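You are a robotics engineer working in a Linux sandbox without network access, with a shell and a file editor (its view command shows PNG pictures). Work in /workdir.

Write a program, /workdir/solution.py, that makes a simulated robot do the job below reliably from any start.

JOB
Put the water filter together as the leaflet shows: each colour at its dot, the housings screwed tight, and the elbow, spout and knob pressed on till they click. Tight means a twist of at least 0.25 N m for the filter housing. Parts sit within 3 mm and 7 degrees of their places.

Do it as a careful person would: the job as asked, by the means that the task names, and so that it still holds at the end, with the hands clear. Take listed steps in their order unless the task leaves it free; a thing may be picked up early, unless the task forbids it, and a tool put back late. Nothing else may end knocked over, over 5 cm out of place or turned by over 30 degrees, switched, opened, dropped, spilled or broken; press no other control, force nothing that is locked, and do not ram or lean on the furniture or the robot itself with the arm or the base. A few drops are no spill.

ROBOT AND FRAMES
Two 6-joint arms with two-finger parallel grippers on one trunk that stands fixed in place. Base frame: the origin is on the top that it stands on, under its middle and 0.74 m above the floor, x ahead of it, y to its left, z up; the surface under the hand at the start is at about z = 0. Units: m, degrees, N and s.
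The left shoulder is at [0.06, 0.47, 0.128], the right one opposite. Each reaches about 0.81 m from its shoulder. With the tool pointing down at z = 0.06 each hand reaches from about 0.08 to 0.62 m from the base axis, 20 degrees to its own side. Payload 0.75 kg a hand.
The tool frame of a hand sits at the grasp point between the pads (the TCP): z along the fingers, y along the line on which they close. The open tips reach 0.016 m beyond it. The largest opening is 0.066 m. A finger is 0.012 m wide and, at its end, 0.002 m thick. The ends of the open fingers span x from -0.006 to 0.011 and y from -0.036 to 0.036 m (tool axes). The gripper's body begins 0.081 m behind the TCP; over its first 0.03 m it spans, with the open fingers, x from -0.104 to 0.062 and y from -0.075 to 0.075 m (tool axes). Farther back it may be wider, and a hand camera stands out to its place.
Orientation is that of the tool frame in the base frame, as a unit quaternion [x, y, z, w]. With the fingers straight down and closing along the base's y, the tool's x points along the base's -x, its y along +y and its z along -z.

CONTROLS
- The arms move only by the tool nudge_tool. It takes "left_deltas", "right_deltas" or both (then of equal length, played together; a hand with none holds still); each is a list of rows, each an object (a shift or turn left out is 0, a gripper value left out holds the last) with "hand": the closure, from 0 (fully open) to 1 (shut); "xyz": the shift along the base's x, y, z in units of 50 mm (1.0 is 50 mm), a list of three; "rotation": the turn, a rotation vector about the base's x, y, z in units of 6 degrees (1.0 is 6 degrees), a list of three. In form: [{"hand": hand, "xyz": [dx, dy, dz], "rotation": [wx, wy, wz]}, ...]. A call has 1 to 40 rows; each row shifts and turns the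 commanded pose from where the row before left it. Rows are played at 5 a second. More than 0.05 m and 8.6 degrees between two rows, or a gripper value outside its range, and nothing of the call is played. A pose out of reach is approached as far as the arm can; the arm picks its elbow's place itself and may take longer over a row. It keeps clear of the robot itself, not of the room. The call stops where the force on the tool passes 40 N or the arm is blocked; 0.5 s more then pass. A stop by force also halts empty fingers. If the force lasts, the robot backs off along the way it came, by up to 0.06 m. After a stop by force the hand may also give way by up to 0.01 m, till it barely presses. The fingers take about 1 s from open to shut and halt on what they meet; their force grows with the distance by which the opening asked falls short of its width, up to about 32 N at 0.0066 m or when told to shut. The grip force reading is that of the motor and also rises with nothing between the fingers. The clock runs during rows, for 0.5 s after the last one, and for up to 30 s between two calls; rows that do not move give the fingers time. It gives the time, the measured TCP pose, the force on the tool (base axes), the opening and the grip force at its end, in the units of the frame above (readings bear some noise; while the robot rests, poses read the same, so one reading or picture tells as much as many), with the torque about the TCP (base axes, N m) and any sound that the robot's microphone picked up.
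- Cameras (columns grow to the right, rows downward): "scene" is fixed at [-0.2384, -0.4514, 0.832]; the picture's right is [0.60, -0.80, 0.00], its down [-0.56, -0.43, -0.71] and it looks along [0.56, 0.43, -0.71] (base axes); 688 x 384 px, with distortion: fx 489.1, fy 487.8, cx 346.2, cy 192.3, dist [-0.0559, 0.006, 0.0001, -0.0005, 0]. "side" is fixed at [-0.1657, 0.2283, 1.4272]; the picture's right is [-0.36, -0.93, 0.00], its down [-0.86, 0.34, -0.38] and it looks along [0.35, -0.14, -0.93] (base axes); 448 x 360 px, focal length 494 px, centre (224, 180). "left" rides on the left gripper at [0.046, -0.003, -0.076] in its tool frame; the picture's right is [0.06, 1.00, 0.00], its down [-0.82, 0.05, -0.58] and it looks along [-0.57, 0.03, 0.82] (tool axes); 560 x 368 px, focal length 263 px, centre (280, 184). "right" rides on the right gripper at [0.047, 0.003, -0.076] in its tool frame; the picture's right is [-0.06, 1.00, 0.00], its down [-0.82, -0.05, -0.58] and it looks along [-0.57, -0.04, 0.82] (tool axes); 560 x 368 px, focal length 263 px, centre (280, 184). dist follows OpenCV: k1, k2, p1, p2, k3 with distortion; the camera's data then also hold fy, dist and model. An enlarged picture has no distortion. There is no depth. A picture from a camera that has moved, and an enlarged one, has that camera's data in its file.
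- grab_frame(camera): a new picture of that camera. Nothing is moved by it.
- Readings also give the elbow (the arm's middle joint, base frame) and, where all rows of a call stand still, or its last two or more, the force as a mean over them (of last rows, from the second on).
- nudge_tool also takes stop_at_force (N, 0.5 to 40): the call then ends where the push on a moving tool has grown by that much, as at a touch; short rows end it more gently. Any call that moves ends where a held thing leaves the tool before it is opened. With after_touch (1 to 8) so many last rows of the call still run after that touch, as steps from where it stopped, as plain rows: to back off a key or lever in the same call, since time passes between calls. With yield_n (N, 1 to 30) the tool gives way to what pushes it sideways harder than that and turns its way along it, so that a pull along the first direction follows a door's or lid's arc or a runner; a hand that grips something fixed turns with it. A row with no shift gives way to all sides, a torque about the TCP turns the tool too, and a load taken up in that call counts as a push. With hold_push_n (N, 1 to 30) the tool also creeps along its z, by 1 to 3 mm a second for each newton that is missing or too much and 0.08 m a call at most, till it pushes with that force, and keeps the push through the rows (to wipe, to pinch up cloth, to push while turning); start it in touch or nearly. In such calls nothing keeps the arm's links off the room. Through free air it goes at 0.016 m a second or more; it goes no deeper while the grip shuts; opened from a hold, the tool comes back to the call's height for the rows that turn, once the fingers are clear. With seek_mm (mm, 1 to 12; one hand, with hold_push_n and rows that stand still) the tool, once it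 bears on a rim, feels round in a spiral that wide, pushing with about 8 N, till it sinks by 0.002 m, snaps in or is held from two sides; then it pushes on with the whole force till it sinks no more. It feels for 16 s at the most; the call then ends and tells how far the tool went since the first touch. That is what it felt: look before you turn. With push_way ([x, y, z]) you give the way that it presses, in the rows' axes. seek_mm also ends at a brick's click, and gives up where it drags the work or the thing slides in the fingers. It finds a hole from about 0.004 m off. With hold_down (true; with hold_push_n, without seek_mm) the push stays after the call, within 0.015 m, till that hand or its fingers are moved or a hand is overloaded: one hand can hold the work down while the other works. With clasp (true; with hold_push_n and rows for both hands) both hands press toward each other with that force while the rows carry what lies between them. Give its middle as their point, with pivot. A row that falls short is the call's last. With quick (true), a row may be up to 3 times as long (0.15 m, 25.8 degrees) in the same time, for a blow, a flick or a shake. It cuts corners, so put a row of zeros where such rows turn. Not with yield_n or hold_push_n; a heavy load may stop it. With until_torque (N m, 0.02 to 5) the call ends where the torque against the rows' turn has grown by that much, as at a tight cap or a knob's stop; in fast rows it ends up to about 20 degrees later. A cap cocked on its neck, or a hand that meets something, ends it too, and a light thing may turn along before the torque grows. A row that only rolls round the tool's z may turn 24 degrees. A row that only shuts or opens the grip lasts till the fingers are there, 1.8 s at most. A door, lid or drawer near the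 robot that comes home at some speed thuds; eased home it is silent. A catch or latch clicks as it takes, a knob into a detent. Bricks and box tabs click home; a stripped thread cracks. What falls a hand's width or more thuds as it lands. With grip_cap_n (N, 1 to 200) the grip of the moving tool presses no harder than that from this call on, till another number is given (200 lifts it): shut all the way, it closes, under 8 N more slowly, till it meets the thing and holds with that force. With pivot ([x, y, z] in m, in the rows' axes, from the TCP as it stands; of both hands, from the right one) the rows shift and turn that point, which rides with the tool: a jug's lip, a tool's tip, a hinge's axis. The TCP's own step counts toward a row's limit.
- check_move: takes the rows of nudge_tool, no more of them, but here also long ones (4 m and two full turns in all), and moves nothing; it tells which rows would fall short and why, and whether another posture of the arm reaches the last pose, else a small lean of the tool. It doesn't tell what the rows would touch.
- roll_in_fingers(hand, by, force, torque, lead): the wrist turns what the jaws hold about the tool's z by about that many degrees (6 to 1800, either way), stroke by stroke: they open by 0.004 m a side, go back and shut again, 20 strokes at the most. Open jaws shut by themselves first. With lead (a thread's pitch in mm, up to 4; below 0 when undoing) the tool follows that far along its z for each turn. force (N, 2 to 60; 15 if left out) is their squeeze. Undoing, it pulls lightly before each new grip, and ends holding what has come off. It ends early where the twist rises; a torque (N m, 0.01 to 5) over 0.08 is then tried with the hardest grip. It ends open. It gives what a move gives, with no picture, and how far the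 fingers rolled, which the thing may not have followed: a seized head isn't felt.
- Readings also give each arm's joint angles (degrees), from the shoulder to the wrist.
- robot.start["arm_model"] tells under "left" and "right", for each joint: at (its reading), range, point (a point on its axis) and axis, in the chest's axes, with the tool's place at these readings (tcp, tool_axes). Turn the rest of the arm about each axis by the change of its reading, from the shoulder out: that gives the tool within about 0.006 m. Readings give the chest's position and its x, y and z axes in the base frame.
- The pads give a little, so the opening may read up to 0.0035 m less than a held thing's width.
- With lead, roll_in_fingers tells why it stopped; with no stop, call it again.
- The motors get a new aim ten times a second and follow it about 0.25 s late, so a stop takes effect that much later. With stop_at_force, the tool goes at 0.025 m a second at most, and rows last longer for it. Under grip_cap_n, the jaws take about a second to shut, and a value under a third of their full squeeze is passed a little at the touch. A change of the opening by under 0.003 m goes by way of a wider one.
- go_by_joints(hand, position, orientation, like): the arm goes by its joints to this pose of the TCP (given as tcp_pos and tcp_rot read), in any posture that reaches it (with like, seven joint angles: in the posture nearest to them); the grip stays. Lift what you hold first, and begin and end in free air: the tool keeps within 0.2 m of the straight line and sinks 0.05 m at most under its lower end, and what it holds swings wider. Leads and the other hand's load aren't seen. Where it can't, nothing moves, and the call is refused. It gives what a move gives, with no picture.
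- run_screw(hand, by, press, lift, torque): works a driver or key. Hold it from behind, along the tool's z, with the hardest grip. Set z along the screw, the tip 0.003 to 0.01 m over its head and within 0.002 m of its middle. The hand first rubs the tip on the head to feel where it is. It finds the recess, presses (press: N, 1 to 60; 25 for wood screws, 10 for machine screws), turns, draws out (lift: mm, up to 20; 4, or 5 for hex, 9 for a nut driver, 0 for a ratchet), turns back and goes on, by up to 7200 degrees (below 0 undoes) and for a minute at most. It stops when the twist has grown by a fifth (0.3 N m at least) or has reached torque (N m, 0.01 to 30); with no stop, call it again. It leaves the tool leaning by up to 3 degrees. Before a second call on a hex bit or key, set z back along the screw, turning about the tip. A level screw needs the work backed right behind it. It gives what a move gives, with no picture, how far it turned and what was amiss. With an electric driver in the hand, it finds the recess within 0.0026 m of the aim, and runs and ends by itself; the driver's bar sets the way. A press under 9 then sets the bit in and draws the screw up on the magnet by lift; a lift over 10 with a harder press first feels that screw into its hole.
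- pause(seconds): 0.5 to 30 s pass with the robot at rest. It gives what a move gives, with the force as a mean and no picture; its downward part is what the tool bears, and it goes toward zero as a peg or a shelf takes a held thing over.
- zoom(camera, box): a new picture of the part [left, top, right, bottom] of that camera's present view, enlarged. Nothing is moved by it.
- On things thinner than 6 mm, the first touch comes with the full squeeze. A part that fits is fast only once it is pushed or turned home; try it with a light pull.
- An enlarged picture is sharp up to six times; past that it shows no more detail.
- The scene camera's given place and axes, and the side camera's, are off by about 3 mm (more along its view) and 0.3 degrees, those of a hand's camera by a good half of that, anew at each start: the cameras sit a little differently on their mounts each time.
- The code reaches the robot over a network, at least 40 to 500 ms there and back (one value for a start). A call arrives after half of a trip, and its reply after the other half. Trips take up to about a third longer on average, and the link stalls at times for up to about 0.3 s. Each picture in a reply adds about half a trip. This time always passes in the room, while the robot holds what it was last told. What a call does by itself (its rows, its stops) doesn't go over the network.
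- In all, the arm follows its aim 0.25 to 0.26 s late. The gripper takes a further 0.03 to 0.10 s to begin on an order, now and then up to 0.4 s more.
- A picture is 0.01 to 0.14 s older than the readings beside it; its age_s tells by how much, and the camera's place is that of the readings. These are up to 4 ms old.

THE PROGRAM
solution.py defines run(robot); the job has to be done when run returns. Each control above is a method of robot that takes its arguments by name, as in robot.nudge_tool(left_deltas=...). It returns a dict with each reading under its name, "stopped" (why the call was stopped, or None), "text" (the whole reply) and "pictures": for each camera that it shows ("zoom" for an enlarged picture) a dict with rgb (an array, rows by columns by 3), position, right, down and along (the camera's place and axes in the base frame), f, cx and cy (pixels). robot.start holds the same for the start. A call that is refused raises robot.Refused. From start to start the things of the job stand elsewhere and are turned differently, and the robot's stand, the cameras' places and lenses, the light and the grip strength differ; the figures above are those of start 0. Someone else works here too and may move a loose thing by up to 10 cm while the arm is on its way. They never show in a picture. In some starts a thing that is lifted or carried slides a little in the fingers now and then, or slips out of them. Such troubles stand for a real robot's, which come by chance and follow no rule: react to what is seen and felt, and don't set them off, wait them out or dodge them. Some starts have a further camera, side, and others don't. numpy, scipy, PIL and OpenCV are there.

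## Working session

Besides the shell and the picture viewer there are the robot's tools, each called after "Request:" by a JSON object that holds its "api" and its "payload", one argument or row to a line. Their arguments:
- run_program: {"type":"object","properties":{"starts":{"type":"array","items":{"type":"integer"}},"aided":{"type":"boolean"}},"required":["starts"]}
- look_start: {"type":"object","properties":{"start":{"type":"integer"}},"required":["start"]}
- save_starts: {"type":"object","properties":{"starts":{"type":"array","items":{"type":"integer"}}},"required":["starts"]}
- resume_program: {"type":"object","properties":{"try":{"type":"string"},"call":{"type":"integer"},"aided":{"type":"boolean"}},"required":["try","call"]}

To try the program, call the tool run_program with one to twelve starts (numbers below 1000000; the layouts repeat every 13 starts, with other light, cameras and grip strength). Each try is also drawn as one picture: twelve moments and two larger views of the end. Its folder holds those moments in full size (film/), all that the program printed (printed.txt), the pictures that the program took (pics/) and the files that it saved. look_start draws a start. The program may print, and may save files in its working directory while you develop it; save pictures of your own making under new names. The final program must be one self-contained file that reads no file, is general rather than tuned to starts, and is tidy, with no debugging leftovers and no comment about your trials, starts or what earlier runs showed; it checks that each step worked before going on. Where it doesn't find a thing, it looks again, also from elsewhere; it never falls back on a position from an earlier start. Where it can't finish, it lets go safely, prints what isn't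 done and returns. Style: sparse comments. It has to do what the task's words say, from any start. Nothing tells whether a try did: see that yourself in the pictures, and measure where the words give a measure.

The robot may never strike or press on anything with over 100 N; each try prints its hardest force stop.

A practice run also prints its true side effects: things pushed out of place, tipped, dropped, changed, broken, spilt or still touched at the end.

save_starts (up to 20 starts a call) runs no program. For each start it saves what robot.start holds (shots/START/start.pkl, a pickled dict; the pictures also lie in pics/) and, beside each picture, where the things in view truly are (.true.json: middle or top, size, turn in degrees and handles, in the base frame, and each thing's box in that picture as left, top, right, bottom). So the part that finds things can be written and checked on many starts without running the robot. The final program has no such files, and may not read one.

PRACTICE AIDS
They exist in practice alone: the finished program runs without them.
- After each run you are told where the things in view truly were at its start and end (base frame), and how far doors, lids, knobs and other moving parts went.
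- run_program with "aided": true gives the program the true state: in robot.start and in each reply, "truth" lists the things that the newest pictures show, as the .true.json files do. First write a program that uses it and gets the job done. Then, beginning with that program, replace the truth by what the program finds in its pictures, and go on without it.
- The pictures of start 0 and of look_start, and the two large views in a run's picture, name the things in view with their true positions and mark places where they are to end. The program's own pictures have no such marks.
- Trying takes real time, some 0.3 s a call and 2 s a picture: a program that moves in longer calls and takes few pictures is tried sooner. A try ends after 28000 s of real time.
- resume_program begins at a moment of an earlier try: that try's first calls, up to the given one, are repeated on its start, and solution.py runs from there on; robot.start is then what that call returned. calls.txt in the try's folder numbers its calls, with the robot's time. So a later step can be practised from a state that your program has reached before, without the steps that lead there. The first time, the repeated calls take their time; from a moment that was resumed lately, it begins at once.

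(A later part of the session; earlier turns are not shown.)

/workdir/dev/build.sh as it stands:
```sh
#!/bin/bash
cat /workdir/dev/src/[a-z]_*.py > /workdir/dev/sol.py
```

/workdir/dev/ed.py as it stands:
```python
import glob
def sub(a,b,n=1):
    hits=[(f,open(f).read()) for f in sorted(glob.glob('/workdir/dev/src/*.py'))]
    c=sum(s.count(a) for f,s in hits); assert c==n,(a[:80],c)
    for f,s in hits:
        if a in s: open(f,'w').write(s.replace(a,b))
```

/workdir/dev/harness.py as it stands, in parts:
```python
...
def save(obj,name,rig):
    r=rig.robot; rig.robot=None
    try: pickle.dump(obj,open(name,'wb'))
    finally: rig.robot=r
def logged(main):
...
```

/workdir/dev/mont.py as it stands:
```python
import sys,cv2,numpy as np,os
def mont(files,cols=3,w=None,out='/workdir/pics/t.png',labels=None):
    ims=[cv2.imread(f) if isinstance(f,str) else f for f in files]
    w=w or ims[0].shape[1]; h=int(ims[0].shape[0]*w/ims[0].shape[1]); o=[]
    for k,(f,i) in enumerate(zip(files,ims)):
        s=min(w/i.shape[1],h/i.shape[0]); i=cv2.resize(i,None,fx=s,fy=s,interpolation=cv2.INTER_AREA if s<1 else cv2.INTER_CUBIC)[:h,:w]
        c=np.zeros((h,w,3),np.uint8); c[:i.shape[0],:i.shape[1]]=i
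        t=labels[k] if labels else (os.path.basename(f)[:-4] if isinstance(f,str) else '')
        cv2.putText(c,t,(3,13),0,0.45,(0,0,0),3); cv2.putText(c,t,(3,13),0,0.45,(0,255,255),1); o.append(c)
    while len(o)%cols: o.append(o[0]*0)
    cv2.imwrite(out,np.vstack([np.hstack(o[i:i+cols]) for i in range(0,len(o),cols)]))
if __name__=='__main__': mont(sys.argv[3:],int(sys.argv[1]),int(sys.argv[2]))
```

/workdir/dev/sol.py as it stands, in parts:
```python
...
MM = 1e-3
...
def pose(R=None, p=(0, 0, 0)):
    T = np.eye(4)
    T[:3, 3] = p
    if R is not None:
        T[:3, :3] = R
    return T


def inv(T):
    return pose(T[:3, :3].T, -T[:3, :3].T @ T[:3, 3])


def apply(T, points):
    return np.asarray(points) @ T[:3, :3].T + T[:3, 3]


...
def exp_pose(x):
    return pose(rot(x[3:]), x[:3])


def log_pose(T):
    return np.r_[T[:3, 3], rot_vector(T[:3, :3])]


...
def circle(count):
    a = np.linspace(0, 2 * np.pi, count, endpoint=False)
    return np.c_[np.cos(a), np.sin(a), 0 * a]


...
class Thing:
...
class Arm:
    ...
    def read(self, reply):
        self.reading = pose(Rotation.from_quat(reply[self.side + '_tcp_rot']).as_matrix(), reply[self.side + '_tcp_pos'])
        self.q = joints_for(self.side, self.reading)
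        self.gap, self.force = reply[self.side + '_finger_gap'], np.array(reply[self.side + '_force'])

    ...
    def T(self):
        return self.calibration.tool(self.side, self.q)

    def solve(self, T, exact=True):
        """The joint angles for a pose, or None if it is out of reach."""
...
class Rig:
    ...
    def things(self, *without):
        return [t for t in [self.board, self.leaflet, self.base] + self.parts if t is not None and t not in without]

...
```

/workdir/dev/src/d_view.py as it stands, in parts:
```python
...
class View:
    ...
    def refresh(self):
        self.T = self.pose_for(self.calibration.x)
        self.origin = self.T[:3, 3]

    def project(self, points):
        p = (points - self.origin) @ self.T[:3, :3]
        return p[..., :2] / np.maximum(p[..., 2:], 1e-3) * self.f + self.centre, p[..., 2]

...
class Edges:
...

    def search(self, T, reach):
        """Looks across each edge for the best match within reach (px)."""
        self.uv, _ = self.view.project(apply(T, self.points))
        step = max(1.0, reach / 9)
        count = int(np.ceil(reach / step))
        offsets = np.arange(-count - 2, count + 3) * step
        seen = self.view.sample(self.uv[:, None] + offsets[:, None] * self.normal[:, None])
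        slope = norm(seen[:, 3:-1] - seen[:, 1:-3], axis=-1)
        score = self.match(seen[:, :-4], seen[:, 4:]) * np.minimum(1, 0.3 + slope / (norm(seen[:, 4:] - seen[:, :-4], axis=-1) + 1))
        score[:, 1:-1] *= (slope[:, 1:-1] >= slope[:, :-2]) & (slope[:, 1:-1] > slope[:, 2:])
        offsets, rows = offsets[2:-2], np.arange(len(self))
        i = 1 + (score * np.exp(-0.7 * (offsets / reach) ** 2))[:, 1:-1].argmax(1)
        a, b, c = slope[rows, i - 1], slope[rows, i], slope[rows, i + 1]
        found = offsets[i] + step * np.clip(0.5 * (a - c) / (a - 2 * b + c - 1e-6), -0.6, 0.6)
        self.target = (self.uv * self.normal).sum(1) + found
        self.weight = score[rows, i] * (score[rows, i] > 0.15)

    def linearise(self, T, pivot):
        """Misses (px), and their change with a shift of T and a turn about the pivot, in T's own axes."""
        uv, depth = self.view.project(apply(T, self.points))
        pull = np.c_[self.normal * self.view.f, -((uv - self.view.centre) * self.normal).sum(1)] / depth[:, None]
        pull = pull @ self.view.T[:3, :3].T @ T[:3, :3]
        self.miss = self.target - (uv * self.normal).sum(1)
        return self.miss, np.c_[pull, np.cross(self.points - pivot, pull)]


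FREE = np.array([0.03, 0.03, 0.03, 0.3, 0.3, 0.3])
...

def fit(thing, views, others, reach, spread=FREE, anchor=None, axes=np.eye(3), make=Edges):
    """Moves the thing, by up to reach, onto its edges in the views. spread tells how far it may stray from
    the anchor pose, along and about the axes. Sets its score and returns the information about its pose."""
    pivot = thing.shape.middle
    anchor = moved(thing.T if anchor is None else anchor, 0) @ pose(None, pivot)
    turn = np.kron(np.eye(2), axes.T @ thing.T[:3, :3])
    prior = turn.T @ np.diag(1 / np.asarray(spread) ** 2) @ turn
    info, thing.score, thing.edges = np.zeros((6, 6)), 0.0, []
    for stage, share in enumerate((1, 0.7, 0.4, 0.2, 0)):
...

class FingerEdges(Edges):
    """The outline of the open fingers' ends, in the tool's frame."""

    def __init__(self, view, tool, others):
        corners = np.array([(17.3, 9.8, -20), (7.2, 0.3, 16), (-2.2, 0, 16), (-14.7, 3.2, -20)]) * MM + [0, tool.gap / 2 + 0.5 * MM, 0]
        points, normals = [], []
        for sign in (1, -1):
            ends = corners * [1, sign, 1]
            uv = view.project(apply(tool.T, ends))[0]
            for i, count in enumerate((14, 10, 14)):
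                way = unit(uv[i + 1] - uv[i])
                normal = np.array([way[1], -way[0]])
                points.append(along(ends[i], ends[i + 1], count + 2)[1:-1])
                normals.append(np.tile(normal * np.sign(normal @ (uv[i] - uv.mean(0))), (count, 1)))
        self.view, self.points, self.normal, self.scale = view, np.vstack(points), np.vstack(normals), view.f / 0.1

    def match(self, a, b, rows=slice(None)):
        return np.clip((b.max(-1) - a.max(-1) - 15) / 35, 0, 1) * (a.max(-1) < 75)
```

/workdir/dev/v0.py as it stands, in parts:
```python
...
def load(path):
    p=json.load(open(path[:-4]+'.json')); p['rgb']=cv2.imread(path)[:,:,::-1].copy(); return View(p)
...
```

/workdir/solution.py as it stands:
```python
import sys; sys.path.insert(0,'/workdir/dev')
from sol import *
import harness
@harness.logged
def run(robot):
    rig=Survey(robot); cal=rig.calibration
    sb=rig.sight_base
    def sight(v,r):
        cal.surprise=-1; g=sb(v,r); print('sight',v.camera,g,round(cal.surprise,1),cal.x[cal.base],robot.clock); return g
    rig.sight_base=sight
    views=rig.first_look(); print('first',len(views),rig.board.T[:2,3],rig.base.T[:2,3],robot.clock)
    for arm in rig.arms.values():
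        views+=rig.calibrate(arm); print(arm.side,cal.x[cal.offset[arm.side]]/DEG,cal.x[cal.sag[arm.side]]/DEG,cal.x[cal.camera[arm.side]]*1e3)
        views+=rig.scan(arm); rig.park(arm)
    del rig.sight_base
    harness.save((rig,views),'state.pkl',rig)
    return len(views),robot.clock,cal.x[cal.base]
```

Request:
{"api": "run_program", "payload": {
  "starts": [0,4,12]
}}

```text
start 0: the program ran to its end; ended at 76 s after 86 calls; force stops 0; side effects: none; picture: runs/008_start0/film.png
truly, at the start (base frame, m): filter base middle [0.405, 0.015, 0.043], turned -90.0 degrees; housing seal middle [0.377, 0.299, 0.015], turned 159.0 degrees; cartridge washer middle [0.335, 0.467, 0.003], turned 40.0 degrees; sediment cartridge middle [0.512, 0.298, 0.043], turned -130.0 degrees; cartridge cap middle [0.211, 0.018, 0.016], turned 12.0 degrees; housing seal middle [0.292, 0.196, 0.015], turned -166.0 degrees; cartridge washer middle [0.525, 0.459, 0.003], turned -66.0 degrees; carbon cartridge middle [0.176, 0.379, 0.031], turned 154.0 degrees; cartridge cap middle [0.288, -0.26, 0.018], turned -107.0 degrees; housing seal middle [0.192, 0.489, 0.003], turned -14.0 degrees; cartridge washer middle [0.211, 0.216, 0.012], turned -1.0 degrees; mineral cartridge middle [0.419, 0.209, 0.043], turned 82.0 degrees; cartridge cap middle [0.432, -0.336, 0.018], turned -39.0 degrees; flow limiter middle [0.441, -0.141, 0.021], turned 100.0 degrees; check valve middle [0.312, -0.049, 0.021], turned -138.0 degrees; filter housing middle [0.367, -0.219, 0.057], turned 108.0 degrees
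truly, at the end (base frame, m): filter base middle [0.405, 0.015, 0.043], turned -90.0 degrees; housing seal middle [0.377, 0.299, 0.015], turned 159.0 degrees; cartridge washer middle [0.335, 0.467, 0.003], turned 40.0 degrees; sediment cartridge middle [0.512, 0.298, 0.043], turned -130.0 degrees; cartridge cap middle [0.211, 0.018, 0.016], turned 12.0 degrees; housing seal middle [0.292, 0.196, 0.015], turned -166.0 degrees; cartridge washer middle [0.525, 0.459, 0.003], turned -66.0 degrees; carbon cartridge middle [0.176, 0.379, 0.031], turned 154.0 degrees; cartridge cap middle [0.288, -0.26, 0.018], turned -107.0 degrees; housing seal middle [0.192, 0.489, 0.003], turned -14.0 degrees; cartridge washer middle [0.211, 0.216, 0.012], turned -1.0 degrees; mineral cartridge middle [0.419, 0.209, 0.043], turned 82.0 degrees; cartridge cap middle [0.432, -0.336, 0.018], turned -39.0 degrees; flow limiter middle [0.441, -0.141, 0.021], turned 100.0 degrees; check valve middle [0.312, -0.049, 0.021], turned -138.0 degrees; filter housing middle [0.367, -0.219, 0.057], turned 108.0 degrees
(52, 76.2, array([ 0.405,  0.019, -1.568])) cpu 6

start 4: the program ran to its end; ended at 84 s after 90 calls; force stops 0; side effects: none; picture: runs/008_start4/film.png
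truly, at the start (base frame, m): filter base middle [0.355, 0.015, 0.043], turned -90.0 degrees; housing seal middle [0.157, 0.081, 0.012], turned -7.0 degrees; cartridge washer middle [0.39, 0.285, 0.015], turned 82.0 degrees; sediment cartridge middle [0.338, 0.348, 0.043], turned 134.0 degrees; cartridge cap middle [0.151, -0.345, 0.013], turned 169.0 degrees; housing seal middle [0.156, 0.297, 0.011], turned 43.0 degrees; cartridge washer middle [0.544, 0.262, 0.003], turned -139.0 degrees; carbon cartridge middle [0.109, 0.16, 0.018], turned -89.0 degrees; cartridge cap middle [0.159, -0.084, 0.015], turned 177.0 degrees; housing seal middle [0.251, 0.434, 0.01], turned 3.0 degrees; cartridge washer middle [0.316, 0.425, 0.01], turned 147.0 degrees; mineral cartridge middle [0.476, 0.468, 0.018], turned -12.0 degrees; cartridge cap middle [0.576, -0.27, 0.006], turned -87.0 degrees; flow limiter middle [0.243, -0.014, 0.021], turned -16.0 degrees; check valve middle [0.289, 0.22, 0.021], turned -49.0 degrees; filter housing middle [0.4, -0.175, 0.057], turned -90.0 degrees
truly, at the end (base frame, m): filter base middle [0.355, 0.015, 0.043], turned -90.0 degrees; housing seal middle [0.157, 0.081, 0.012], turned -7.0 degrees; cartridge washer middle [0.39, 0.285, 0.015], turned 82.0 degrees; sediment cartridge middle [0.338, 0.348, 0.043], turned 134.0 degrees; cartridge cap middle [0.151, -0.345, 0.013], turned 169.0 degrees; housing seal middle [0.156, 0.297, 0.011], turned 43.0 degrees; cartridge washer middle [0.544, 0.262, 0.003], turned -139.0 degrees; carbon cartridge middle [0.109, 0.16, 0.018], turned -89.0 degrees; cartridge cap middle [0.159, -0.084, 0.015], turned 177.0 degrees; housing seal middle [0.251, 0.434, 0.01], turned 3.0 degrees; cartridge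 washer middle [0.316, 0.425, 0.01], turned 147.0 degrees; mineral cartridge middle [0.476, 0.468, 0.018], turned -12.0 degrees; cartridge cap middle [0.576, -0.27, 0.006], turned -87.0 degrees; flow limiter middle [0.243, -0.014, 0.021], turned -16.0 degrees; check valve middle [0.289, 0.22, 0.021], turned -49.0 degrees; filter housing middle [0.4, -0.175, 0.057], turned -90.0 degrees
(56, 84.4, array([ 0.358,  0.013, -1.575])) cpu 6

start 12: the program ran to its end; ended at 71 s after 84 calls; force stops 0; side effects: none; picture: runs/008_start12/film.png
truly, at the start (base frame, m): filter base middle [0.372, -0.05, 0.043], turned 85.0 degrees; housing seal middle [0.474, 0.294, 0.011], turned 110.0 degrees; cartridge washer middle [0.386, 0.126, 0.015], turned -127.0 degrees; sediment cartridge middle [0.436, 0.372, 0.043], turned -6.0 degrees; cartridge cap middle [0.191, -0.209, 0.018], turned -18.0 degrees; housing seal middle [0.241, 0.343, 0.015], turned -161.0 degrees; cartridge washer middle [0.026, 0.204, 0.003], turned -48.0 degrees; carbon cartridge middle [0.28, 0.439, 0.031], turned 15.0 degrees; cartridge cap middle [0.301, -0.312, 0.018], turned -116.0 degrees; housing seal middle [0.275, 0.154, 0.015], turned 53.0 degrees; cartridge washer middle [0.185, 0.459, 0.003], turned 145.0 degrees; mineral cartridge middle [0.137, 0.029, 0.031], turned 111.0 degrees; cartridge cap middle [0.336, -0.399, 0.013], turned -7.0 degrees; flow limiter middle [0.141, 0.227, 0.009], turned 173.0 degrees; check valve middle [0.141, 0.115, 0.009], turned 123.0 degrees; filter housing middle [0.525, -0.238, 0.027], turned 94.0 degrees
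truly, at the end (base frame, m): filter base middle [0.372, -0.05, 0.043], turned 85.0 degrees; housing seal middle [0.474, 0.294, 0.011], turned 110.0 degrees; cartridge washer middle [0.386, 0.126, 0.015], turned -127.0 degrees; sediment cartridge middle [0.436, 0.372, 0.043], turned -6.0 degrees; cartridge cap middle [0.191, -0.209, 0.018], turned -18.0 degrees; housing seal middle [0.241, 0.343, 0.015], turned -161.0 degrees; cartridge washer middle [0.026, 0.204, 0.003], turned -48.0 degrees; carbon cartridge middle [0.28, 0.439, 0.031], turned 15.0 degrees; cartridge cap middle [0.301, -0.312, 0.018], turned -116.0 degrees; housing seal middle [0.275, 0.154, 0.015], turned 53.0 degrees; cartridge washer middle [0.185, 0.459, 0.003], turned 145.0 degrees; mineral cartridge middle [0.137, 0.029, 0.031], turned 111.0 degrees; cartridge cap middle [0.336, -0.399, 0.013], turned -7.0 degrees; flow limiter middle [0.141, 0.227, 0.009], turned 173.0 degrees; check valve middle [0.141, 0.115, 0.009], turned 123.0 degrees; filter housing middle [0.525, -0.238, 0.027], turned 94.0 degrees
(52, 71.2, array([ 0.375, -0.047,  1.493])) cpu 6
```

```bash
cd /workdir; cat runs/008_start0/out.txt; grep -c False runs/008_*/out.txt; cat runs/008_start12/out.txt | cut -c1-100 | grep -v sight
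```

```text
sight scene True 1.4 [ 0.406  0.013 -1.574] 6.0
sight side True 2.5 [ 0.404  0.014 -1.571] 6.0
first 26 [0.37  0.017] [0.404 0.014] 6.0
sight left True 0.4 [ 0.404  0.013 -1.571] 13.9
sight left True 1.0 [ 0.403  0.015 -1.57 ] 15.9
sight left True 4.8 [ 0.401  0.015 -1.569] 19.2
sight left True 1.0 [ 0.401  0.014 -1.569] 23.5
sight left True 6.4 [ 0.401  0.014 -1.569] 26.1
sight left True 7.5 [ 0.401  0.016 -1.569] 28.7
sight left True 2.9 [ 0.401  0.015 -1.569] 31.2
left [-0.159 -0.05   0.875  0.023  0.19   0.111] [-0.018 -0.139 -0.138 -0.3  ] [ 0.709 -0.467 -4.758 -1.928 -2.52   0.988]
sight right True 7.1 [ 0.402  0.016 -1.568] 46.2
sight right True 12.4 [ 0.405  0.018 -1.566] 48.7
sight right True 6.7 [ 0.404  0.018 -1.566] 51.6
sight right True 2.7 [ 0.405  0.018 -1.566] 56.0
sight right True 9.1 [ 0.405  0.019 -1.566] 58.5
sight right True 6.2 [ 0.405  0.019 -1.567] 60.4
sight right True 3.3 [ 0.405  0.019 -1.568] 62.9
right [-1.431 -0.344  1.02   4.888 -1.305  0.123] [-0.004 -0.138 -0.152 -0.244] [-1.415  1.832 -0.425  0.542 -0.924 -0.433]
runs/008_start0/out.txt:0
runs/008_start12/out.txt:0
runs/008_start4/out.txt:1
first 26 [0.312 0.012] [ 0.374 -0.049] 0
left [ 0.387  0.988 -0.392  0.488  2.739  4.041] [-0.01  -0.071 -0.123 -0.105] [-0.596  0.711 -0.233
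right [ 2.335  0.296  0.626 -3.816 -3.048 -1.002] [-0.009 -0.118 -0.09  -0.202] [-0.728 -0.491 -3.31
```

Request:
{"api": "run_program", "payload": {
  "starts": [1,2,3,5,6,7,8,9,10,11]
}}

```text
start 1: the program ran to its end; ended at 73 s after 87 calls; force stops 0; side effects: none; picture: runs/009_start1/film.png
truly, at the start (base frame, m): filter base middle [0.405, 0.015, 0.043], turned -90.0 degrees; housing seal middle [0.157, 0.114, 0.003], turned 165.0 degrees; cartridge washer middle [0.493, 0.211, 0.015], turned 81.0 degrees; sediment cartridge middle [0.502, 0.307, 0.043], turned -86.0 degrees; cartridge cap middle [0.122, -0.162, 0.006], turned 111.0 degrees; housing seal middle [0.261, 0.208, 0.015], turned -63.0 degrees; cartridge washer middle [0.416, 0.292, 0.015], turned -12.0 degrees; carbon cartridge middle [0.43, 0.396, 0.043], turned -85.0 degrees; cartridge cap middle [0.346, -0.473, 0.006], turned 174.0 degrees; housing seal middle [0.274, 0.11, 0.015], turned -153.0 degrees; cartridge washer middle [0.102, 0.226, 0.003], turned 176.0 degrees; mineral cartridge middle [0.17, 0.209, 0.031], turned -23.0 degrees; cartridge cap middle [0.529, -0.349, 0.013], turned 129.0 degrees; flow limiter middle [0.202, -0.027, 0.009], turned -26.0 degrees; check valve middle [0.235, -0.239, 0.021], turned -54.0 degrees; filter housing middle [0.45, -0.175, 0.057], turned -90.0 degrees
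truly, at the end (base frame, m): filter base middle [0.405, 0.015, 0.043], turned -90.0 degrees; housing seal middle [0.157, 0.114, 0.003], turned 165.0 degrees; cartridge washer middle [0.493, 0.211, 0.015], turned 81.0 degrees; sediment cartridge middle [0.502, 0.307, 0.043], turned -86.0 degrees; cartridge cap middle [0.122, -0.162, 0.006], turned 111.0 degrees; housing seal middle [0.261, 0.208, 0.015], turned -63.0 degrees; cartridge washer middle [0.416, 0.292, 0.015], turned -12.0 degrees; carbon cartridge middle [0.43, 0.396, 0.043], turned -85.0 degrees; cartridge cap middle [0.346, -0.473, 0.006], turned 174.0 degrees; housing seal middle [0.274, 0.11, 0.015], turned -153.0 degrees; cartridge washer middle [0.102, 0.226, 0.003], turned 176.0 degrees; mineral cartridge middle [0.17, 0.209, 0.031], turned -23.0 degrees; cartridge cap middle [0.529, -0.349, 0.013], turned 129.0 degrees; flow limiter middle [0.202, -0.027, 0.009], turned -26.0 degrees; check valve middle [0.235, -0.239, 0.021], turned -54.0 degrees; filter housing middle [0.45, -0.175, 0.057], turned -90.0 degrees
(53, 72.5, array([ 0.407,  0.016, -1.576])) cpu 7

start 2: the program ran to its end; ended at 97 s after 93 calls; force stops 0; side effects: none; picture: runs/009_start2/film.png
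truly, at the start (base frame, m): filter base middle [0.388, 0.036, 0.043], turned -95.0 degrees; housing seal middle [0.413, 0.385, 0.015], turned -175.0 degrees; cartridge washer middle [0.083, 0.054, 0.003], turned 156.0 degrees; sediment cartridge middle [0.382, 0.221, 0.043], turned 101.0 degrees; cartridge cap middle [0.149, -0.063, 0.013], turned -21.0 degrees; housing seal middle [0.04, 0.314, 0.003], turned 167.0 degrees; cartridge washer middle [0.274, 0.145, 0.015], turned 22.0 degrees; carbon cartridge middle [0.463, 0.318, 0.043], turned 96.0 degrees; cartridge cap middle [0.232, -0.441, 0.006], turned -150.0 degrees; housing seal middle [0.201, 0.278, 0.015], turned 4.0 degrees; mineral cartridge middle [0.258, 0.442, 0.031], turned 89.0 degrees; cartridge cap middle [0.159, -0.337, 0.015], turned -155.0 degrees; flow limiter middle [0.277, -0.071, 0.021], turned -144.0 degrees; check valve middle [0.371, -0.143, 0.021], turned -82.0 degrees; filter housing middle [0.264, -0.186, 0.057], turned 18.0 degrees; filter housing middle [0.419, -0.245, 0.057], turned 4.0 degrees
truly, at the end (base frame, m): filter base middle [0.388, 0.036, 0.043], turned -95.0 degrees; housing seal middle [0.413, 0.385, 0.015], turned -175.0 degrees; cartridge washer middle [0.083, 0.054, 0.003], turned 156.0 degrees; sediment cartridge middle [0.382, 0.221, 0.043], turned 101.0 degrees; cartridge cap middle [0.149, -0.063, 0.013], turned -21.0 degrees; housing seal middle [0.04, 0.314, 0.003], turned 167.0 degrees; cartridge washer middle [0.274, 0.145, 0.015], turned 22.0 degrees; carbon cartridge middle [0.463, 0.318, 0.043], turned 96.0 degrees; cartridge cap middle [0.232, -0.441, 0.006], turned -150.0 degrees; housing seal middle [0.201, 0.278, 0.015], turned 4.0 degrees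; cartridge washer middle [0.209, 0.36, 0.015], turned 121.0 degrees; mineral cartridge middle [0.258, 0.442, 0.031], turned 89.0 degrees; cartridge cap middle [0.159, -0.337, 0.015], turned -155.0 degrees; flow limiter middle [0.277, -0.071, 0.021], turned -144.0 degrees; check valve middle [0.371, -0.143, 0.021], turned -82.0 degrees; filter housing middle [0.264, -0.186, 0.057], turned 18.0 degrees
(59, 96.6, array([ 0.385,  0.033, -1.654])) cpu 7

start 3: the program ran to its end; ended at 75 s after 86 calls; force stops 0; side effects: none; picture: runs/009_start3/film.png
truly, at the start (base frame, m): filter base middle [0.405, 0.015, 0.043], turned -90.0 degrees; housing seal middle [0.249, 0.204, 0.015], turned 147.0 degrees; cartridge washer middle [0.335, 0.492, 0.003], turned 30.0 degrees; sediment cartridge middle [0.249, 0.299, 0.043], turned -38.0 degrees; cartridge cap middle [0.23, -0.167, 0.018], turned -179.0 degrees; housing seal middle [0.2, 0.11, 0.01], turned -152.0 degrees; cartridge washer middle [0.339, 0.271, 0.015], turned -102.0 degrees; carbon cartridge middle [0.495, 0.473, 0.018], turned -180.0 degrees; cartridge cap middle [0.562, -0.43, 0.006], turned -150.0 degrees; housing seal middle [0.194, 0.379, 0.009], turned 49.0 degrees; cartridge washer middle [0.571, 0.282, 0.003], turned -88.0 degrees; mineral cartridge middle [0.541, 0.366, 0.031], turned -170.0 degrees; cartridge cap middle [0.275, -0.383, 0.018], turned 150.0 degrees; flow limiter middle [0.499, 0.232, 0.021], turned -5.0 degrees; check valve middle [0.231, -0.289, 0.021], turned 53.0 degrees; filter housing middle [0.45, -0.175, 0.057], turned -90.0 degrees
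truly, at the end (base frame, m): filter base middle [0.405, 0.015, 0.043], turned -90.0 degrees; housing seal middle [0.249, 0.204, 0.015], turned 147.0 degrees; cartridge washer middle [0.335, 0.492, 0.003], turned 30.0 degrees; sediment cartridge middle [0.249, 0.299, 0.043], turned -38.0 degrees; cartridge cap middle [0.23, -0.167, 0.018], turned -179.0 degrees; housing seal middle [0.2, 0.11, 0.01], turned -152.0 degrees; cartridge washer middle [0.339, 0.271, 0.015], turned -102.0 degrees; carbon cartridge middle [0.495, 0.473, 0.018], turned -180.0 degrees; cartridge cap middle [0.562, -0.43, 0.006], turned -150.0 degrees; housing seal middle [0.194, 0.379, 0.009], turned 49.0 degrees; cartridge washer middle [0.571, 0.282, 0.003], turned -88.0 degrees; mineral cartridge middle [0.541, 0.366, 0.031], turned -170.0 degrees; cartridge cap middle [0.275, -0.383, 0.018], turned 150.0 degrees; flow limiter middle [0.499, 0.232, 0.021], turned -5.0 degrees; check valve middle [0.231, -0.289, 0.021], turned 53.0 degrees; filter housing middle [0.45, -0.175, 0.057], turned -90.0 degrees
(52, 75.2, array([ 0.402,  0.016, -1.572])) cpu 6

start 5: the program ran to its end; ended at 90 s after 85 calls; force stops 0; side effects: none; picture: runs/009_start5/film.png
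truly, at the start (base frame, m): filter base middle [0.405, 0.015, 0.043], turned -90.0 degrees; housing seal middle [0.421, 0.411, 0.015], turned -74.0 degrees; cartridge washer middle [0.27, 0.14, 0.015], turned -25.0 degrees; sediment cartridge middle [0.46, 0.32, 0.043], turned -90.0 degrees; cartridge cap middle [0.17, -0.09, 0.006], turned -130.0 degrees; housing seal middle [0.194, 0.37, 0.009], turned -3.0 degrees; cartridge washer middle [0.263, 0.225, 0.015], turned -105.0 degrees; carbon cartridge middle [0.437, 0.22, 0.043], turned -116.0 degrees; cartridge cap middle [0.21, -0.197, 0.016], turned -42.0 degrees; housing seal middle [0.286, 0.466, 0.003], turned 117.0 degrees; cartridge washer middle [0.51, 0.285, 0.015], turned -70.0 degrees; mineral cartridge middle [0.532, 0.424, 0.031], turned -26.0 degrees; cartridge cap middle [0.389, -0.471, 0.006], turned 51.0 degrees; flow limiter middle [0.197, 0.232, 0.007], turned 90.0 degrees; check valve middle [0.197, 0.186, 0.009], turned 81.0 degrees; filter housing middle [0.437, -0.178, 0.057], turned 5.0 degrees
truly, at the end (base frame, m): filter base middle [0.405, 0.015, 0.043], turned -90.0 degrees; housing seal middle [0.421, 0.411, 0.015], turned -74.0 degrees; cartridge washer middle [0.27, 0.14, 0.015], turned -25.0 degrees; sediment cartridge middle [0.46, 0.32, 0.043], turned -90.0 degrees; cartridge cap middle [0.17, -0.09, 0.006], turned -130.0 degrees; housing seal middle [0.194, 0.37, 0.009], turned -3.0 degrees; cartridge washer middle [0.263, 0.225, 0.015], turned -105.0 degrees; carbon cartridge middle [0.437, 0.22, 0.043], turned -116.0 degrees; cartridge cap middle [0.21, -0.197, 0.016], turned -42.0 degrees; housing seal middle [0.286, 0.466, 0.003], turned 117.0 degrees; cartridge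 washer middle [0.51, 0.285, 0.015], turned -70.0 degrees; mineral cartridge middle [0.532, 0.424, 0.031], turned -26.0 degrees; cartridge cap middle [0.389, -0.471, 0.006], turned 51.0 degrees; flow limiter middle [0.197, 0.232, 0.007], turned 90.0 degrees; check valve middle [0.197, 0.186, 0.009], turned 81.0 degrees; filter housing middle [0.437, -0.178, 0.057], turned 5.0 degrees
(51, 90.3, array([ 0.404,  0.013, -1.579])) cpu 6

start 6: the program ran to its end; ended at 92 s after 85 calls; force stops 0; side effects: none; picture: runs/009_start6/film.png
truly, at the start (base frame, m): filter base middle [0.355, 0.015, 0.043], turned -90.0 degrees; housing seal middle [0.1, 0.147, 0.003], turned 152.0 degrees; cartridge washer middle [0.183, 0.469, 0.003], turned -44.0 degrees; sediment cartridge middle [0.12, 0.349, 0.031], turned -134.0 degrees; cartridge cap middle [0.311, -0.234, 0.018], turned -139.0 degrees; housing seal middle [0.218, 0.024, 0.015], turned -7.0 degrees; cartridge washer middle [0.396, 0.299, 0.015], turned -117.0 degrees; carbon cartridge middle [0.515, 0.45, 0.018], turned 123.0 degrees; cartridge cap middle [0.215, -0.192, 0.018], turned -19.0 degrees; housing seal middle [0.244, 0.307, 0.015], turned -2.0 degrees; cartridge washer middle [0.249, 0.472, 0.003], turned -129.0 degrees; mineral cartridge middle [0.496, 0.343, 0.031], turned -83.0 degrees; cartridge cap middle [0.068, -0.273, 0.006], turned 134.0 degrees; flow limiter middle [0.257, 0.082, 0.021], turned -59.0 degrees; check valve middle [0.455, -0.076, 0.021], turned -92.0 degrees; filter housing middle [0.4, -0.175, 0.057], turned -90.0 degrees
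truly, at the end (base frame, m): filter base middle [0.355, 0.015, 0.043], turned -90.0 degrees; housing seal middle [0.1, 0.147, 0.003], turned 152.0 degrees; cartridge washer middle [0.183, 0.469, 0.003], turned -44.0 degrees; sediment cartridge middle [0.12, 0.349, 0.031], turned -134.0 degrees; cartridge cap middle [0.311, -0.234, 0.018], turned -139.0 degrees; housing seal middle [0.218, 0.024, 0.015], turned -7.0 degrees; cartridge washer middle [0.396, 0.299, 0.015], turned -117.0 degrees; carbon cartridge middle [0.515, 0.45, 0.018], turned 123.0 degrees; cartridge cap middle [0.215, -0.192, 0.018], turned -19.0 degrees; housing seal middle [0.244, 0.307, 0.015], turned -2.0 degrees; cartridge washer middle [0.249, 0.472, 0.003], turned -129.0 degrees; mineral cartridge middle [0.496, 0.343, 0.031], turned -83.0 degrees; cartridge cap middle [0.068, -0.273, 0.006], turned 134.0 degrees; flow limiter middle [0.257, 0.082, 0.021], turned -59.0 degrees; check valve middle [0.455, -0.076, 0.021], turned -92.0 degrees; filter housing middle [0.4, -0.175, 0.057], turned -90.0 degrees
(52, 91.8, array([ 0.352,  0.015, -1.569])) cpu 7

start 7: the program ran to its end; ended at 75 s after 93 calls; force stops 0; side effects: none; picture: runs/009_start7/film.png
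truly, at the start (base frame, m): filter base middle [0.384, 0.12, 0.043], turned -99.0 degrees; housing seal middle [0.248, 0.177, 0.015], turned -5.0 degrees; cartridge washer middle [0.157, -0.106, 0.003], turned 145.0 degrees; sediment cartridge middle [0.461, 0.374, 0.043], turned -176.0 degrees; cartridge cap middle [0.249, 0.069, 0.018], turned 160.0 degrees; housing seal middle [0.318, 0.469, 0.003], turned -10.0 degrees; cartridge washer middle [0.208, 0.407, 0.011], turned 40.0 degrees; carbon cartridge middle [0.491, 0.464, 0.031], turned -53.0 degrees; cartridge cap middle [0.374, -0.416, 0.006], turned 16.0 degrees; housing seal middle [0.52, 0.298, 0.013], turned 175.0 degrees; cartridge washer middle [0.607, 0.324, 0.003], turned 88.0 degrees; mineral cartridge middle [0.236, 0.329, 0.043], turned -33.0 degrees; cartridge cap middle [0.269, -0.238, 0.018], turned -107.0 degrees; flow limiter middle [0.311, 0.376, 0.021], turned 152.0 degrees; check valve middle [0.158, -0.224, 0.007], turned -56.0 degrees; filter housing middle [0.476, -0.175, 0.057], turned 93.0 degrees
truly, at the end (base frame, m): filter base middle [0.384, 0.12, 0.043], turned -99.0 degrees; housing seal middle [0.248, 0.177, 0.015], turned -5.0 degrees; cartridge washer middle [0.157, -0.106, 0.003], turned 145.0 degrees; sediment cartridge middle [0.461, 0.374, 0.043], turned -176.0 degrees; cartridge cap middle [0.249, 0.069, 0.018], turned 160.0 degrees; housing seal middle [0.318, 0.469, 0.003], turned -10.0 degrees; cartridge washer middle [0.208, 0.407, 0.011], turned 40.0 degrees; carbon cartridge middle [0.491, 0.464, 0.031], turned -53.0 degrees; cartridge cap middle [0.374, -0.416, 0.006], turned 16.0 degrees; housing seal middle [0.52, 0.298, 0.013], turned 175.0 degrees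; cartridge washer middle [0.607, 0.324, 0.003], turned 88.0 degrees; mineral cartridge middle [0.236, 0.329, 0.043], turned -33.0 degrees; cartridge cap middle [0.269, -0.238, 0.018], turned -107.0 degrees; flow limiter middle [0.311, 0.376, 0.021], turned 152.0 degrees; filter housing middle [0.476, -0.175, 0.057], turned 93.0 degrees; filter housing middle [0.396, -0.241, 0.057], turned -77.0 degrees
(59, 74.7, array([ 0.382,  0.122, -1.731])) cpu 7

start 8: the program ran to its end; ended at 91 s after 80 calls; force stops 0; side effects: none; picture: runs/009_start8/film.png
truly, at the start (base frame, m): filter base middle [0.405, 0.015, 0.043], turned -90.0 degrees; housing seal middle [0.451, 0.354, 0.015], turned 16.0 degrees; cartridge washer middle [0.508, 0.42, 0.012], turned -165.0 degrees; sediment cartridge middle [0.378, 0.221, 0.043], turned 37.0 degrees; cartridge cap middle [0.241, -0.341, 0.018], turned -149.0 degrees; housing seal middle [0.252, 0.138, 0.015], turned 162.0 degrees; cartridge washer middle [0.149, 0.279, 0.003], turned -12.0 degrees; carbon cartridge middle [0.509, 0.283, 0.043], turned 150.0 degrees; cartridge cap middle [0.377, -0.303, 0.018], turned 123.0 degrees; housing seal middle [0.305, 0.383, 0.015], turned 70.0 degrees; cartridge washer middle [0.341, 0.48, 0.003], turned -92.0 degrees; mineral cartridge middle [0.357, 0.296, 0.043], turned 71.0 degrees; cartridge cap middle [0.521, -0.343, 0.015], turned -32.0 degrees; flow limiter middle [0.266, 0.228, 0.021], turned -75.0 degrees; check valve middle [0.242, -0.059, 0.021], turned -65.0 degrees; filter housing middle [0.45, -0.175, 0.057], turned -90.0 degrees
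truly, at the end (base frame, m): filter base middle [0.405, 0.015, 0.043], turned -90.0 degrees; housing seal middle [0.451, 0.354, 0.015], turned 16.0 degrees; cartridge washer middle [0.508, 0.42, 0.012], turned -165.0 degrees; sediment cartridge middle [0.378, 0.221, 0.043], turned 37.0 degrees; cartridge cap middle [0.241, -0.341, 0.018], turned -149.0 degrees; housing seal middle [0.252, 0.138, 0.015], turned 162.0 degrees; cartridge washer middle [0.149, 0.279, 0.003], turned -12.0 degrees; carbon cartridge middle [0.509, 0.283, 0.043], turned 150.0 degrees; cartridge cap middle [0.377, -0.303, 0.018], turned 123.0 degrees; housing seal middle [0.305, 0.383, 0.015], turned 70.0 degrees; cartridge washer middle [0.341, 0.48, 0.003], turned -92.0 degrees; mineral cartridge middle [0.357, 0.296, 0.043], turned 71.0 degrees; cartridge cap middle [0.521, -0.343, 0.015], turned -32.0 degrees; flow limiter middle [0.266, 0.228, 0.021], turned -75.0 degrees; check valve middle [0.242, -0.059, 0.021], turned -65.0 degrees; filter housing middle [0.45, -0.175, 0.057], turned -90.0 degrees
(46, 90.8, array([ 0.399,  0.015, -1.569])) cpu 6

start 9: the program ran to its end; ended at 96 s after 93 calls; force stops 0; side effects: none; picture: runs/009_start9/film.png
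truly, at the start (base frame, m): filter base middle [0.405, 0.015, 0.043], turned -90.0 degrees; housing seal middle [0.432, 0.275, 0.015], turned 4.0 degrees; cartridge washer middle [0.145, -0.081, 0.003], turned -74.0 degrees; sediment cartridge middle [0.287, 0.31, 0.043], turned -5.0 degrees; cartridge cap middle [0.292, -0.17, 0.018], turned 57.0 degrees; housing seal middle [0.135, 0.047, 0.003], turned 54.0 degrees; cartridge washer middle [0.126, 0.295, 0.003], turned -71.0 degrees; carbon cartridge middle [0.498, 0.213, 0.043], turned -75.0 degrees; cartridge cap middle [0.276, -0.058, 0.018], turned 149.0 degrees; housing seal middle [0.245, 0.455, 0.003], turned -92.0 degrees; cartridge washer middle [0.329, 0.46, 0.003], turned -123.0 degrees; mineral cartridge middle [0.19, 0.331, 0.031], turned 127.0 degrees; cartridge cap middle [0.42, -0.381, 0.018], turned 19.0 degrees; flow limiter middle [0.259, -0.236, 0.021], turned -31.0 degrees; check valve middle [0.198, -0.139, 0.007], turned 90.0 degrees; filter housing middle [0.45, -0.175, 0.057], turned -90.0 degrees
truly, at the end (base frame, m): filter base middle [0.405, 0.015, 0.043], turned -90.0 degrees; housing seal middle [0.432, 0.275, 0.015], turned 4.0 degrees; cartridge washer middle [0.145, -0.081, 0.003], turned -74.0 degrees; sediment cartridge middle [0.287, 0.31, 0.043], turned -5.0 degrees; cartridge cap middle [0.292, -0.17, 0.018], turned 57.0 degrees; housing seal middle [0.135, 0.047, 0.003], turned 54.0 degrees; cartridge washer middle [0.126, 0.295, 0.003], turned -71.0 degrees; carbon cartridge middle [0.498, 0.213, 0.043], turned -75.0 degrees; cartridge cap middle [0.276, -0.058, 0.018], turned 149.0 degrees; housing seal middle [0.245, 0.455, 0.003], turned -92.0 degrees;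 cartridge washer middle [0.329, 0.46, 0.003], turned -123.0 degrees; mineral cartridge middle [0.19, 0.331, 0.031], turned 127.0 degrees; cartridge cap middle [0.42, -0.381, 0.018], turned 19.0 degrees; flow limiter middle [0.259, -0.236, 0.021], turned -31.0 degrees; check valve middle [0.198, -0.139, 0.007], turned 90.0 degrees; filter housing middle [0.45, -0.175, 0.057], turned -90.0 degrees
(59, 95.7, array([ 0.405,  0.017, -1.563])) cpu 7

start 10: the program ran to its end; ended at 78 s after 90 calls; force stops 0; side effects: none; picture: runs/009_start10/film.png
truly, at the start (base frame, m): filter base middle [0.405, 0.015, 0.043], turned -90.0 degrees; housing seal middle [0.197, 0.149, 0.01], turned 0.0 degrees; cartridge washer middle [0.392, 0.322, 0.015], turned 77.0 degrees; sediment cartridge middle [0.428, 0.457, 0.031], turned 28.0 degrees; cartridge cap middle [0.23, 0.018, 0.018], turned -17.0 degrees; housing seal middle [0.308, 0.32, 0.015], turned -133.0 degrees; cartridge washer middle [0.627, 0.306, 0.003], turned -153.0 degrees; carbon cartridge middle [0.313, 0.451, 0.031], turned 142.0 degrees; cartridge cap middle [0.379, -0.466, 0.006], turned -80.0 degrees; housing seal middle [0.215, 0.404, 0.011], turned -147.0 degrees; cartridge washer middle [0.487, 0.3, 0.015], turned 149.0 degrees; mineral cartridge middle [0.495, 0.221, 0.043], turned 0.0 degrees; cartridge cap middle [0.334, -0.355, 0.018], turned -180.0 degrees; flow limiter middle [0.426, 0.186, 0.021], turned 87.0 degrees; check valve middle [0.349, -0.149, 0.021], turned -119.0 degrees; filter housing middle [0.45, -0.175, 0.057], turned -90.0 degrees
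truly, at the end (base frame, m): filter base middle [0.405, 0.015, 0.043], turned -90.0 degrees; housing seal middle [0.197, 0.149, 0.01], turned 0.0 degrees; cartridge washer middle [0.392, 0.322, 0.015], turned 77.0 degrees; sediment cartridge middle [0.428, 0.457, 0.031], turned 28.0 degrees; cartridge cap middle [0.23, 0.018, 0.018], turned -17.0 degrees; housing seal middle [0.308, 0.32, 0.015], turned -133.0 degrees; cartridge washer middle [0.627, 0.306, 0.003], turned -153.0 degrees; carbon cartridge middle [0.313, 0.451, 0.031], turned 142.0 degrees; cartridge cap middle [0.379, -0.466, 0.006], turned -80.0 degrees; housing seal middle [0.215, 0.404, 0.011], turned -147.0 degrees; cartridge washer middle [0.487, 0.3, 0.015], turned 149.0 degrees; mineral cartridge middle [0.495, 0.221, 0.043], turned 0.0 degrees; cartridge cap middle [0.334, -0.355, 0.018], turned -180.0 degrees; flow limiter middle [0.426, 0.186, 0.021], turned 87.0 degrees; check valve middle [0.349, -0.149, 0.021], turned -119.0 degrees; filter housing middle [0.45, -0.175, 0.057], turned -90.0 degrees
(58, 77.7, array([ 0.404,  0.015, -1.578])) cpu 7

start 11: the program ran to its end; ended at 75 s after 96 calls; force stops 0; side effects: none; picture: runs/009_start11/film.png
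truly, at the start (base frame, m): filter base middle [0.405, 0.015, 0.043], turned -90.0 degrees; housing seal middle [0.235, 0.477, 0.003], turned 110.0 degrees; cartridge washer middle [0.216, -0.052, 0.015], turned 151.0 degrees; sediment cartridge middle [0.378, 0.213, 0.043], turned -180.0 degrees; cartridge cap middle [0.352, -0.252, 0.018], turned -58.0 degrees; housing seal middle [0.424, 0.314, 0.015], turned -77.0 degrees; cartridge washer middle [0.504, 0.218, 0.015], turned 175.0 degrees; carbon cartridge middle [0.446, 0.45, 0.031], turned 111.0 degrees; cartridge cap middle [0.442, -0.389, 0.016], turned 60.0 degrees; housing seal middle [0.533, 0.307, 0.01], turned -88.0 degrees; cartridge washer middle [0.129, 0.337, 0.003], turned 137.0 degrees; mineral cartridge middle [0.372, 0.408, 0.043], turned 29.0 degrees; cartridge cap middle [0.336, -0.332, 0.018], turned -102.0 degrees; flow limiter middle [0.194, 0.1, 0.009], turned 110.0 degrees; check valve middle [0.243, -0.14, 0.021], turned -71.0 degrees; filter housing middle [0.45, -0.175, 0.057], turned -90.0 degrees
truly, at the end (base frame, m): filter base middle [0.405, 0.015, 0.043], turned -90.0 degrees; housing seal middle [0.235, 0.477, 0.003], turned 110.0 degrees; cartridge washer middle [0.216, -0.052, 0.015], turned 151.0 degrees; sediment cartridge middle [0.378, 0.213, 0.043], turned -180.0 degrees; cartridge cap middle [0.352, -0.252, 0.018], turned -58.0 degrees; housing seal middle [0.424, 0.314, 0.015], turned -77.0 degrees; cartridge washer middle [0.504, 0.218, 0.015], turned 175.0 degrees; carbon cartridge middle [0.446, 0.45, 0.031], turned 111.0 degrees; cartridge cap middle [0.442, -0.389, 0.016], turned 60.0 degrees; housing seal middle [0.533, 0.307, 0.01], turned -88.0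 degrees; cartridge washer middle [0.129, 0.337, 0.003], turned 137.0 degrees; mineral cartridge middle [0.372, 0.408, 0.043], turned 29.0 degrees; cartridge cap middle [0.336, -0.332, 0.018], turned -102.0 degrees; flow limiter middle [0.194, 0.1, 0.009], turned 110.0 degrees; check valve middle [0.243, -0.14, 0.021], turned -71.0 degrees; filter housing middle [0.45, -0.175, 0.057], turned -90.0 degrees
(63, 75.4, array([ 0.402,  0.015, -1.573])) cpu 7
```

```bash
cd /workdir/dev; grep -c False ../runs/009_*/out.txt | tr '\n' ' '; python3 - <<'EOF'
from ed import sub
s=open('src/d_view.py').read()
a=s.index('def fit(thing'); b=s.index('class FingerEdges')
s=s[:a]+'''def fit(thing, views, others, reach, spread=FREE, anchor=None, axes=np.eye(3), doubt=1e-6, make=Edges):
    """Moves the thing, by up to reach, onto its edges in the views; sets its score and returns the information
    about its pose. It may stray from the anchor by spread, along and about the axes; each view by doubt."""
    pivot = thing.shape.middle
    anchor = (thing.T if anchor is None else anchor) @ pose(None, pivot)
    turn = np.kron(np.eye(2), axes.T @ thing.T[:3, :3])
    prior = turn.T @ np.diag(1 / np.asarray(spread) ** 2) @ turn
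    info, thing.score, thing.edges = np.zeros((6, 6)), 0.0, []
    offsets = {view: np.zeros(2) for view in views}
    for stage, share in enumerate((1, 0.7, 0.4, 0.2, 0)):
        if stage in (0, 2, 4):
            sets = [e for e in (make(view, thing, others) for view in views) if len(e) > 7]
        if not sets:
            return info
        for e in sets:
            e.blur = max(1.0, 0.45 * MM * e.scale)
            e.reach = max(reach * share * e.scale, 2 + e.blur)
            e.search(thing.T, offsets[e.view], e.reach)
        for _ in range(3):
            info, pull, links = np.zeros((6, 6)), np.zeros(6), []
            for e in sets:
                miss, J = e.linearise(thing.T, pivot)
                e.miss = miss - e.normal @ offsets[e.view]
                weight = e.weight / (1 + (e.miss / (0.3 * e.reach)) ** 2) ** 2 / (0.3 * e.reach) ** 2
                rows = np.c_[J, miss, e.normal]
                sums = (rows.T * weight) @ rows
                links.append(np.linalg.solve(sums[7:, 7:] + np.eye(2) / (doubt * e.scale) ** 2, sums[7:, :7]))
                sums = sums[:6, :7] - sums[:6, 7:] @ links[-1]
                info, pull = info + sums[:, :6], pull + sums[:, 6]
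            middle = thing.T @ pose(None, pivot)
            step = np.linalg.solve(info + prior, pull + prior @ log_pose(inv(middle) @ anchor))
            thing.T = middle @ exp_pose(step) @ pose(None, -pivot)
            for e, link in zip(sets, links):
                offsets[e.view] = link[:, 6] - link[:, :6] @ step
    for e in sets:
        e.hits = (e.weight * np.exp(-0.5 * (e.miss / e.blur) ** 2)).sum()
    thing.edges, thing.score = sets, sum(e.hits for e in sets) / (sum(map(len, sets)) + 4)
    return info


'''+s[b:]
open('src/d_view.py','w').write(s)
sub("""    def search(self, T, reach):
        \"\"\"Looks across each edge for the best match within reach (px).\"\"\"
        self.uv, _ = self.view.project(apply(T, self.points))
""","""    def search(self, T, shift, reach):
        \"\"\"Looks across each edge for the best match within reach (px).\"\"\"
        self.uv = self.view.project(apply(T, self.points))[0] + shift
""")
sub("""        self.miss = self.target - (uv * self.normal).sum(1)
        return self.miss, np.c_[pull, np.cross(self.points - pivot, pull)]""","""        return self.target - (uv * self.normal).sum(1), np.c_[pull, np.cross(self.points - pivot, pull)]""")
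EOF
./build.sh; cat > ds.py <<'EOF'
from sol import *
import pickle, glob, json, time
from mont import mont
np.set_printoptions(suppress=True,linewidth=200,precision=3)
def dataset(s):
    rig,views=pickle.load(open(glob.glob(f'/workdir/runs/00[89]_start{s}/state.pkl')[0],'rb'))
    for t in rig.things(): t.shape=Thing(t.kind,t.T).shape
    for v in views: v.refresh()
    return rig,views
def truth(s):
    out={}
    for f in glob.glob(f'/workdir/shots/{s%13}/pics/*.true.json'):
        for t in json.load(open(f))['things']: out[tuple(t['centre'])]=t
    return list(out.values())
def show(v,things=(),k=1,box=None):
    im=np.clip(v.rgb*v.gain,0,255).astype(np.uint8)[:,:,::-1].copy()
    x0=y0=0
    if box is not None:
        x0,y0,x1,y1=[int(b) for b in box]; im=cv2.copyMakeBorder(im,400,400,400,400,cv2.BORDER_CONSTANT)[y0+400:y1+400,x0+400:x1+400]
    im=cv2.resize(im,None,fx=k,fy=k,interpolation=cv2.INTER_CUBIC)
    for t in things:
        for e in getattr(t,'edges',[]):
            if e.view is v:
                for u,w,m in zip(e.uv,e.weight,e.miss):
                    cv2.circle(im,tuple(((u-[x0,y0]+.5)*k-.5).round().astype(int).tolist()),1,(0,255,0) if w>.4 and abs(m)<e.blur*1.3 else (0,255,255) if w>0 and abs(m)<e.blur*1.3 else (0,0,255),-1)
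    return im
def crop(v,t,size=200,dots=True,grow=1.5):
    uv,z=v.project(t.centre); r=grow*t.shape.reach*v.f/z
    r=min(r,380); uv=np.clip(uv,0,v.size)
    return cv2.resize(show(v,[t] if dots else [],size/(2*r),(uv[0]-r,uv[1]-r,uv[0]+r,uv[1]+r)),(size,size))
EOF
python3 - <<'EOF'
from ds import *
rig,views=dataset(0); print([v.camera[:2] for v in views])
ims=[show(v) for v in views]
mont(ims[0:26:3]+ims[26::2],5,360)
EOF
```

```text
../runs/009_start1/out.txt:0 ../runs/009_start10/out.txt:2 ../runs/009_start11/out.txt:1 ../runs/009_start2/out.txt:0 ../runs/009_start3/out.txt:0 ../runs/009_start5/out.txt:0 ../runs/009_start6/out.txt:1 ../runs/009_start7/out.txt:0 ../runs/009_start8/out.txt:2 ../runs/009_start9/out.txt:0 ['sc', 'sc', 'sc', 'sc', 'sc', 'sc', 'sc', 'sc', 'sc', 'si', 'si', 'si', 'si', 'si', 'si', 'si', 'si', 'si', 'si', 'si', 'si', 'si', 'si', 'si', 'sc', 'si', 'le', 'le', 'le', 'le', 'le', 'le', 'le', 'le', 'le', 'le', 'le', 'le', 'le', 'ri', 'ri', 'ri', 'ri', 'ri', 'ri', 'ri', 'ri', 'ri', 'ri', 'ri', 'ri', 'ri']
```

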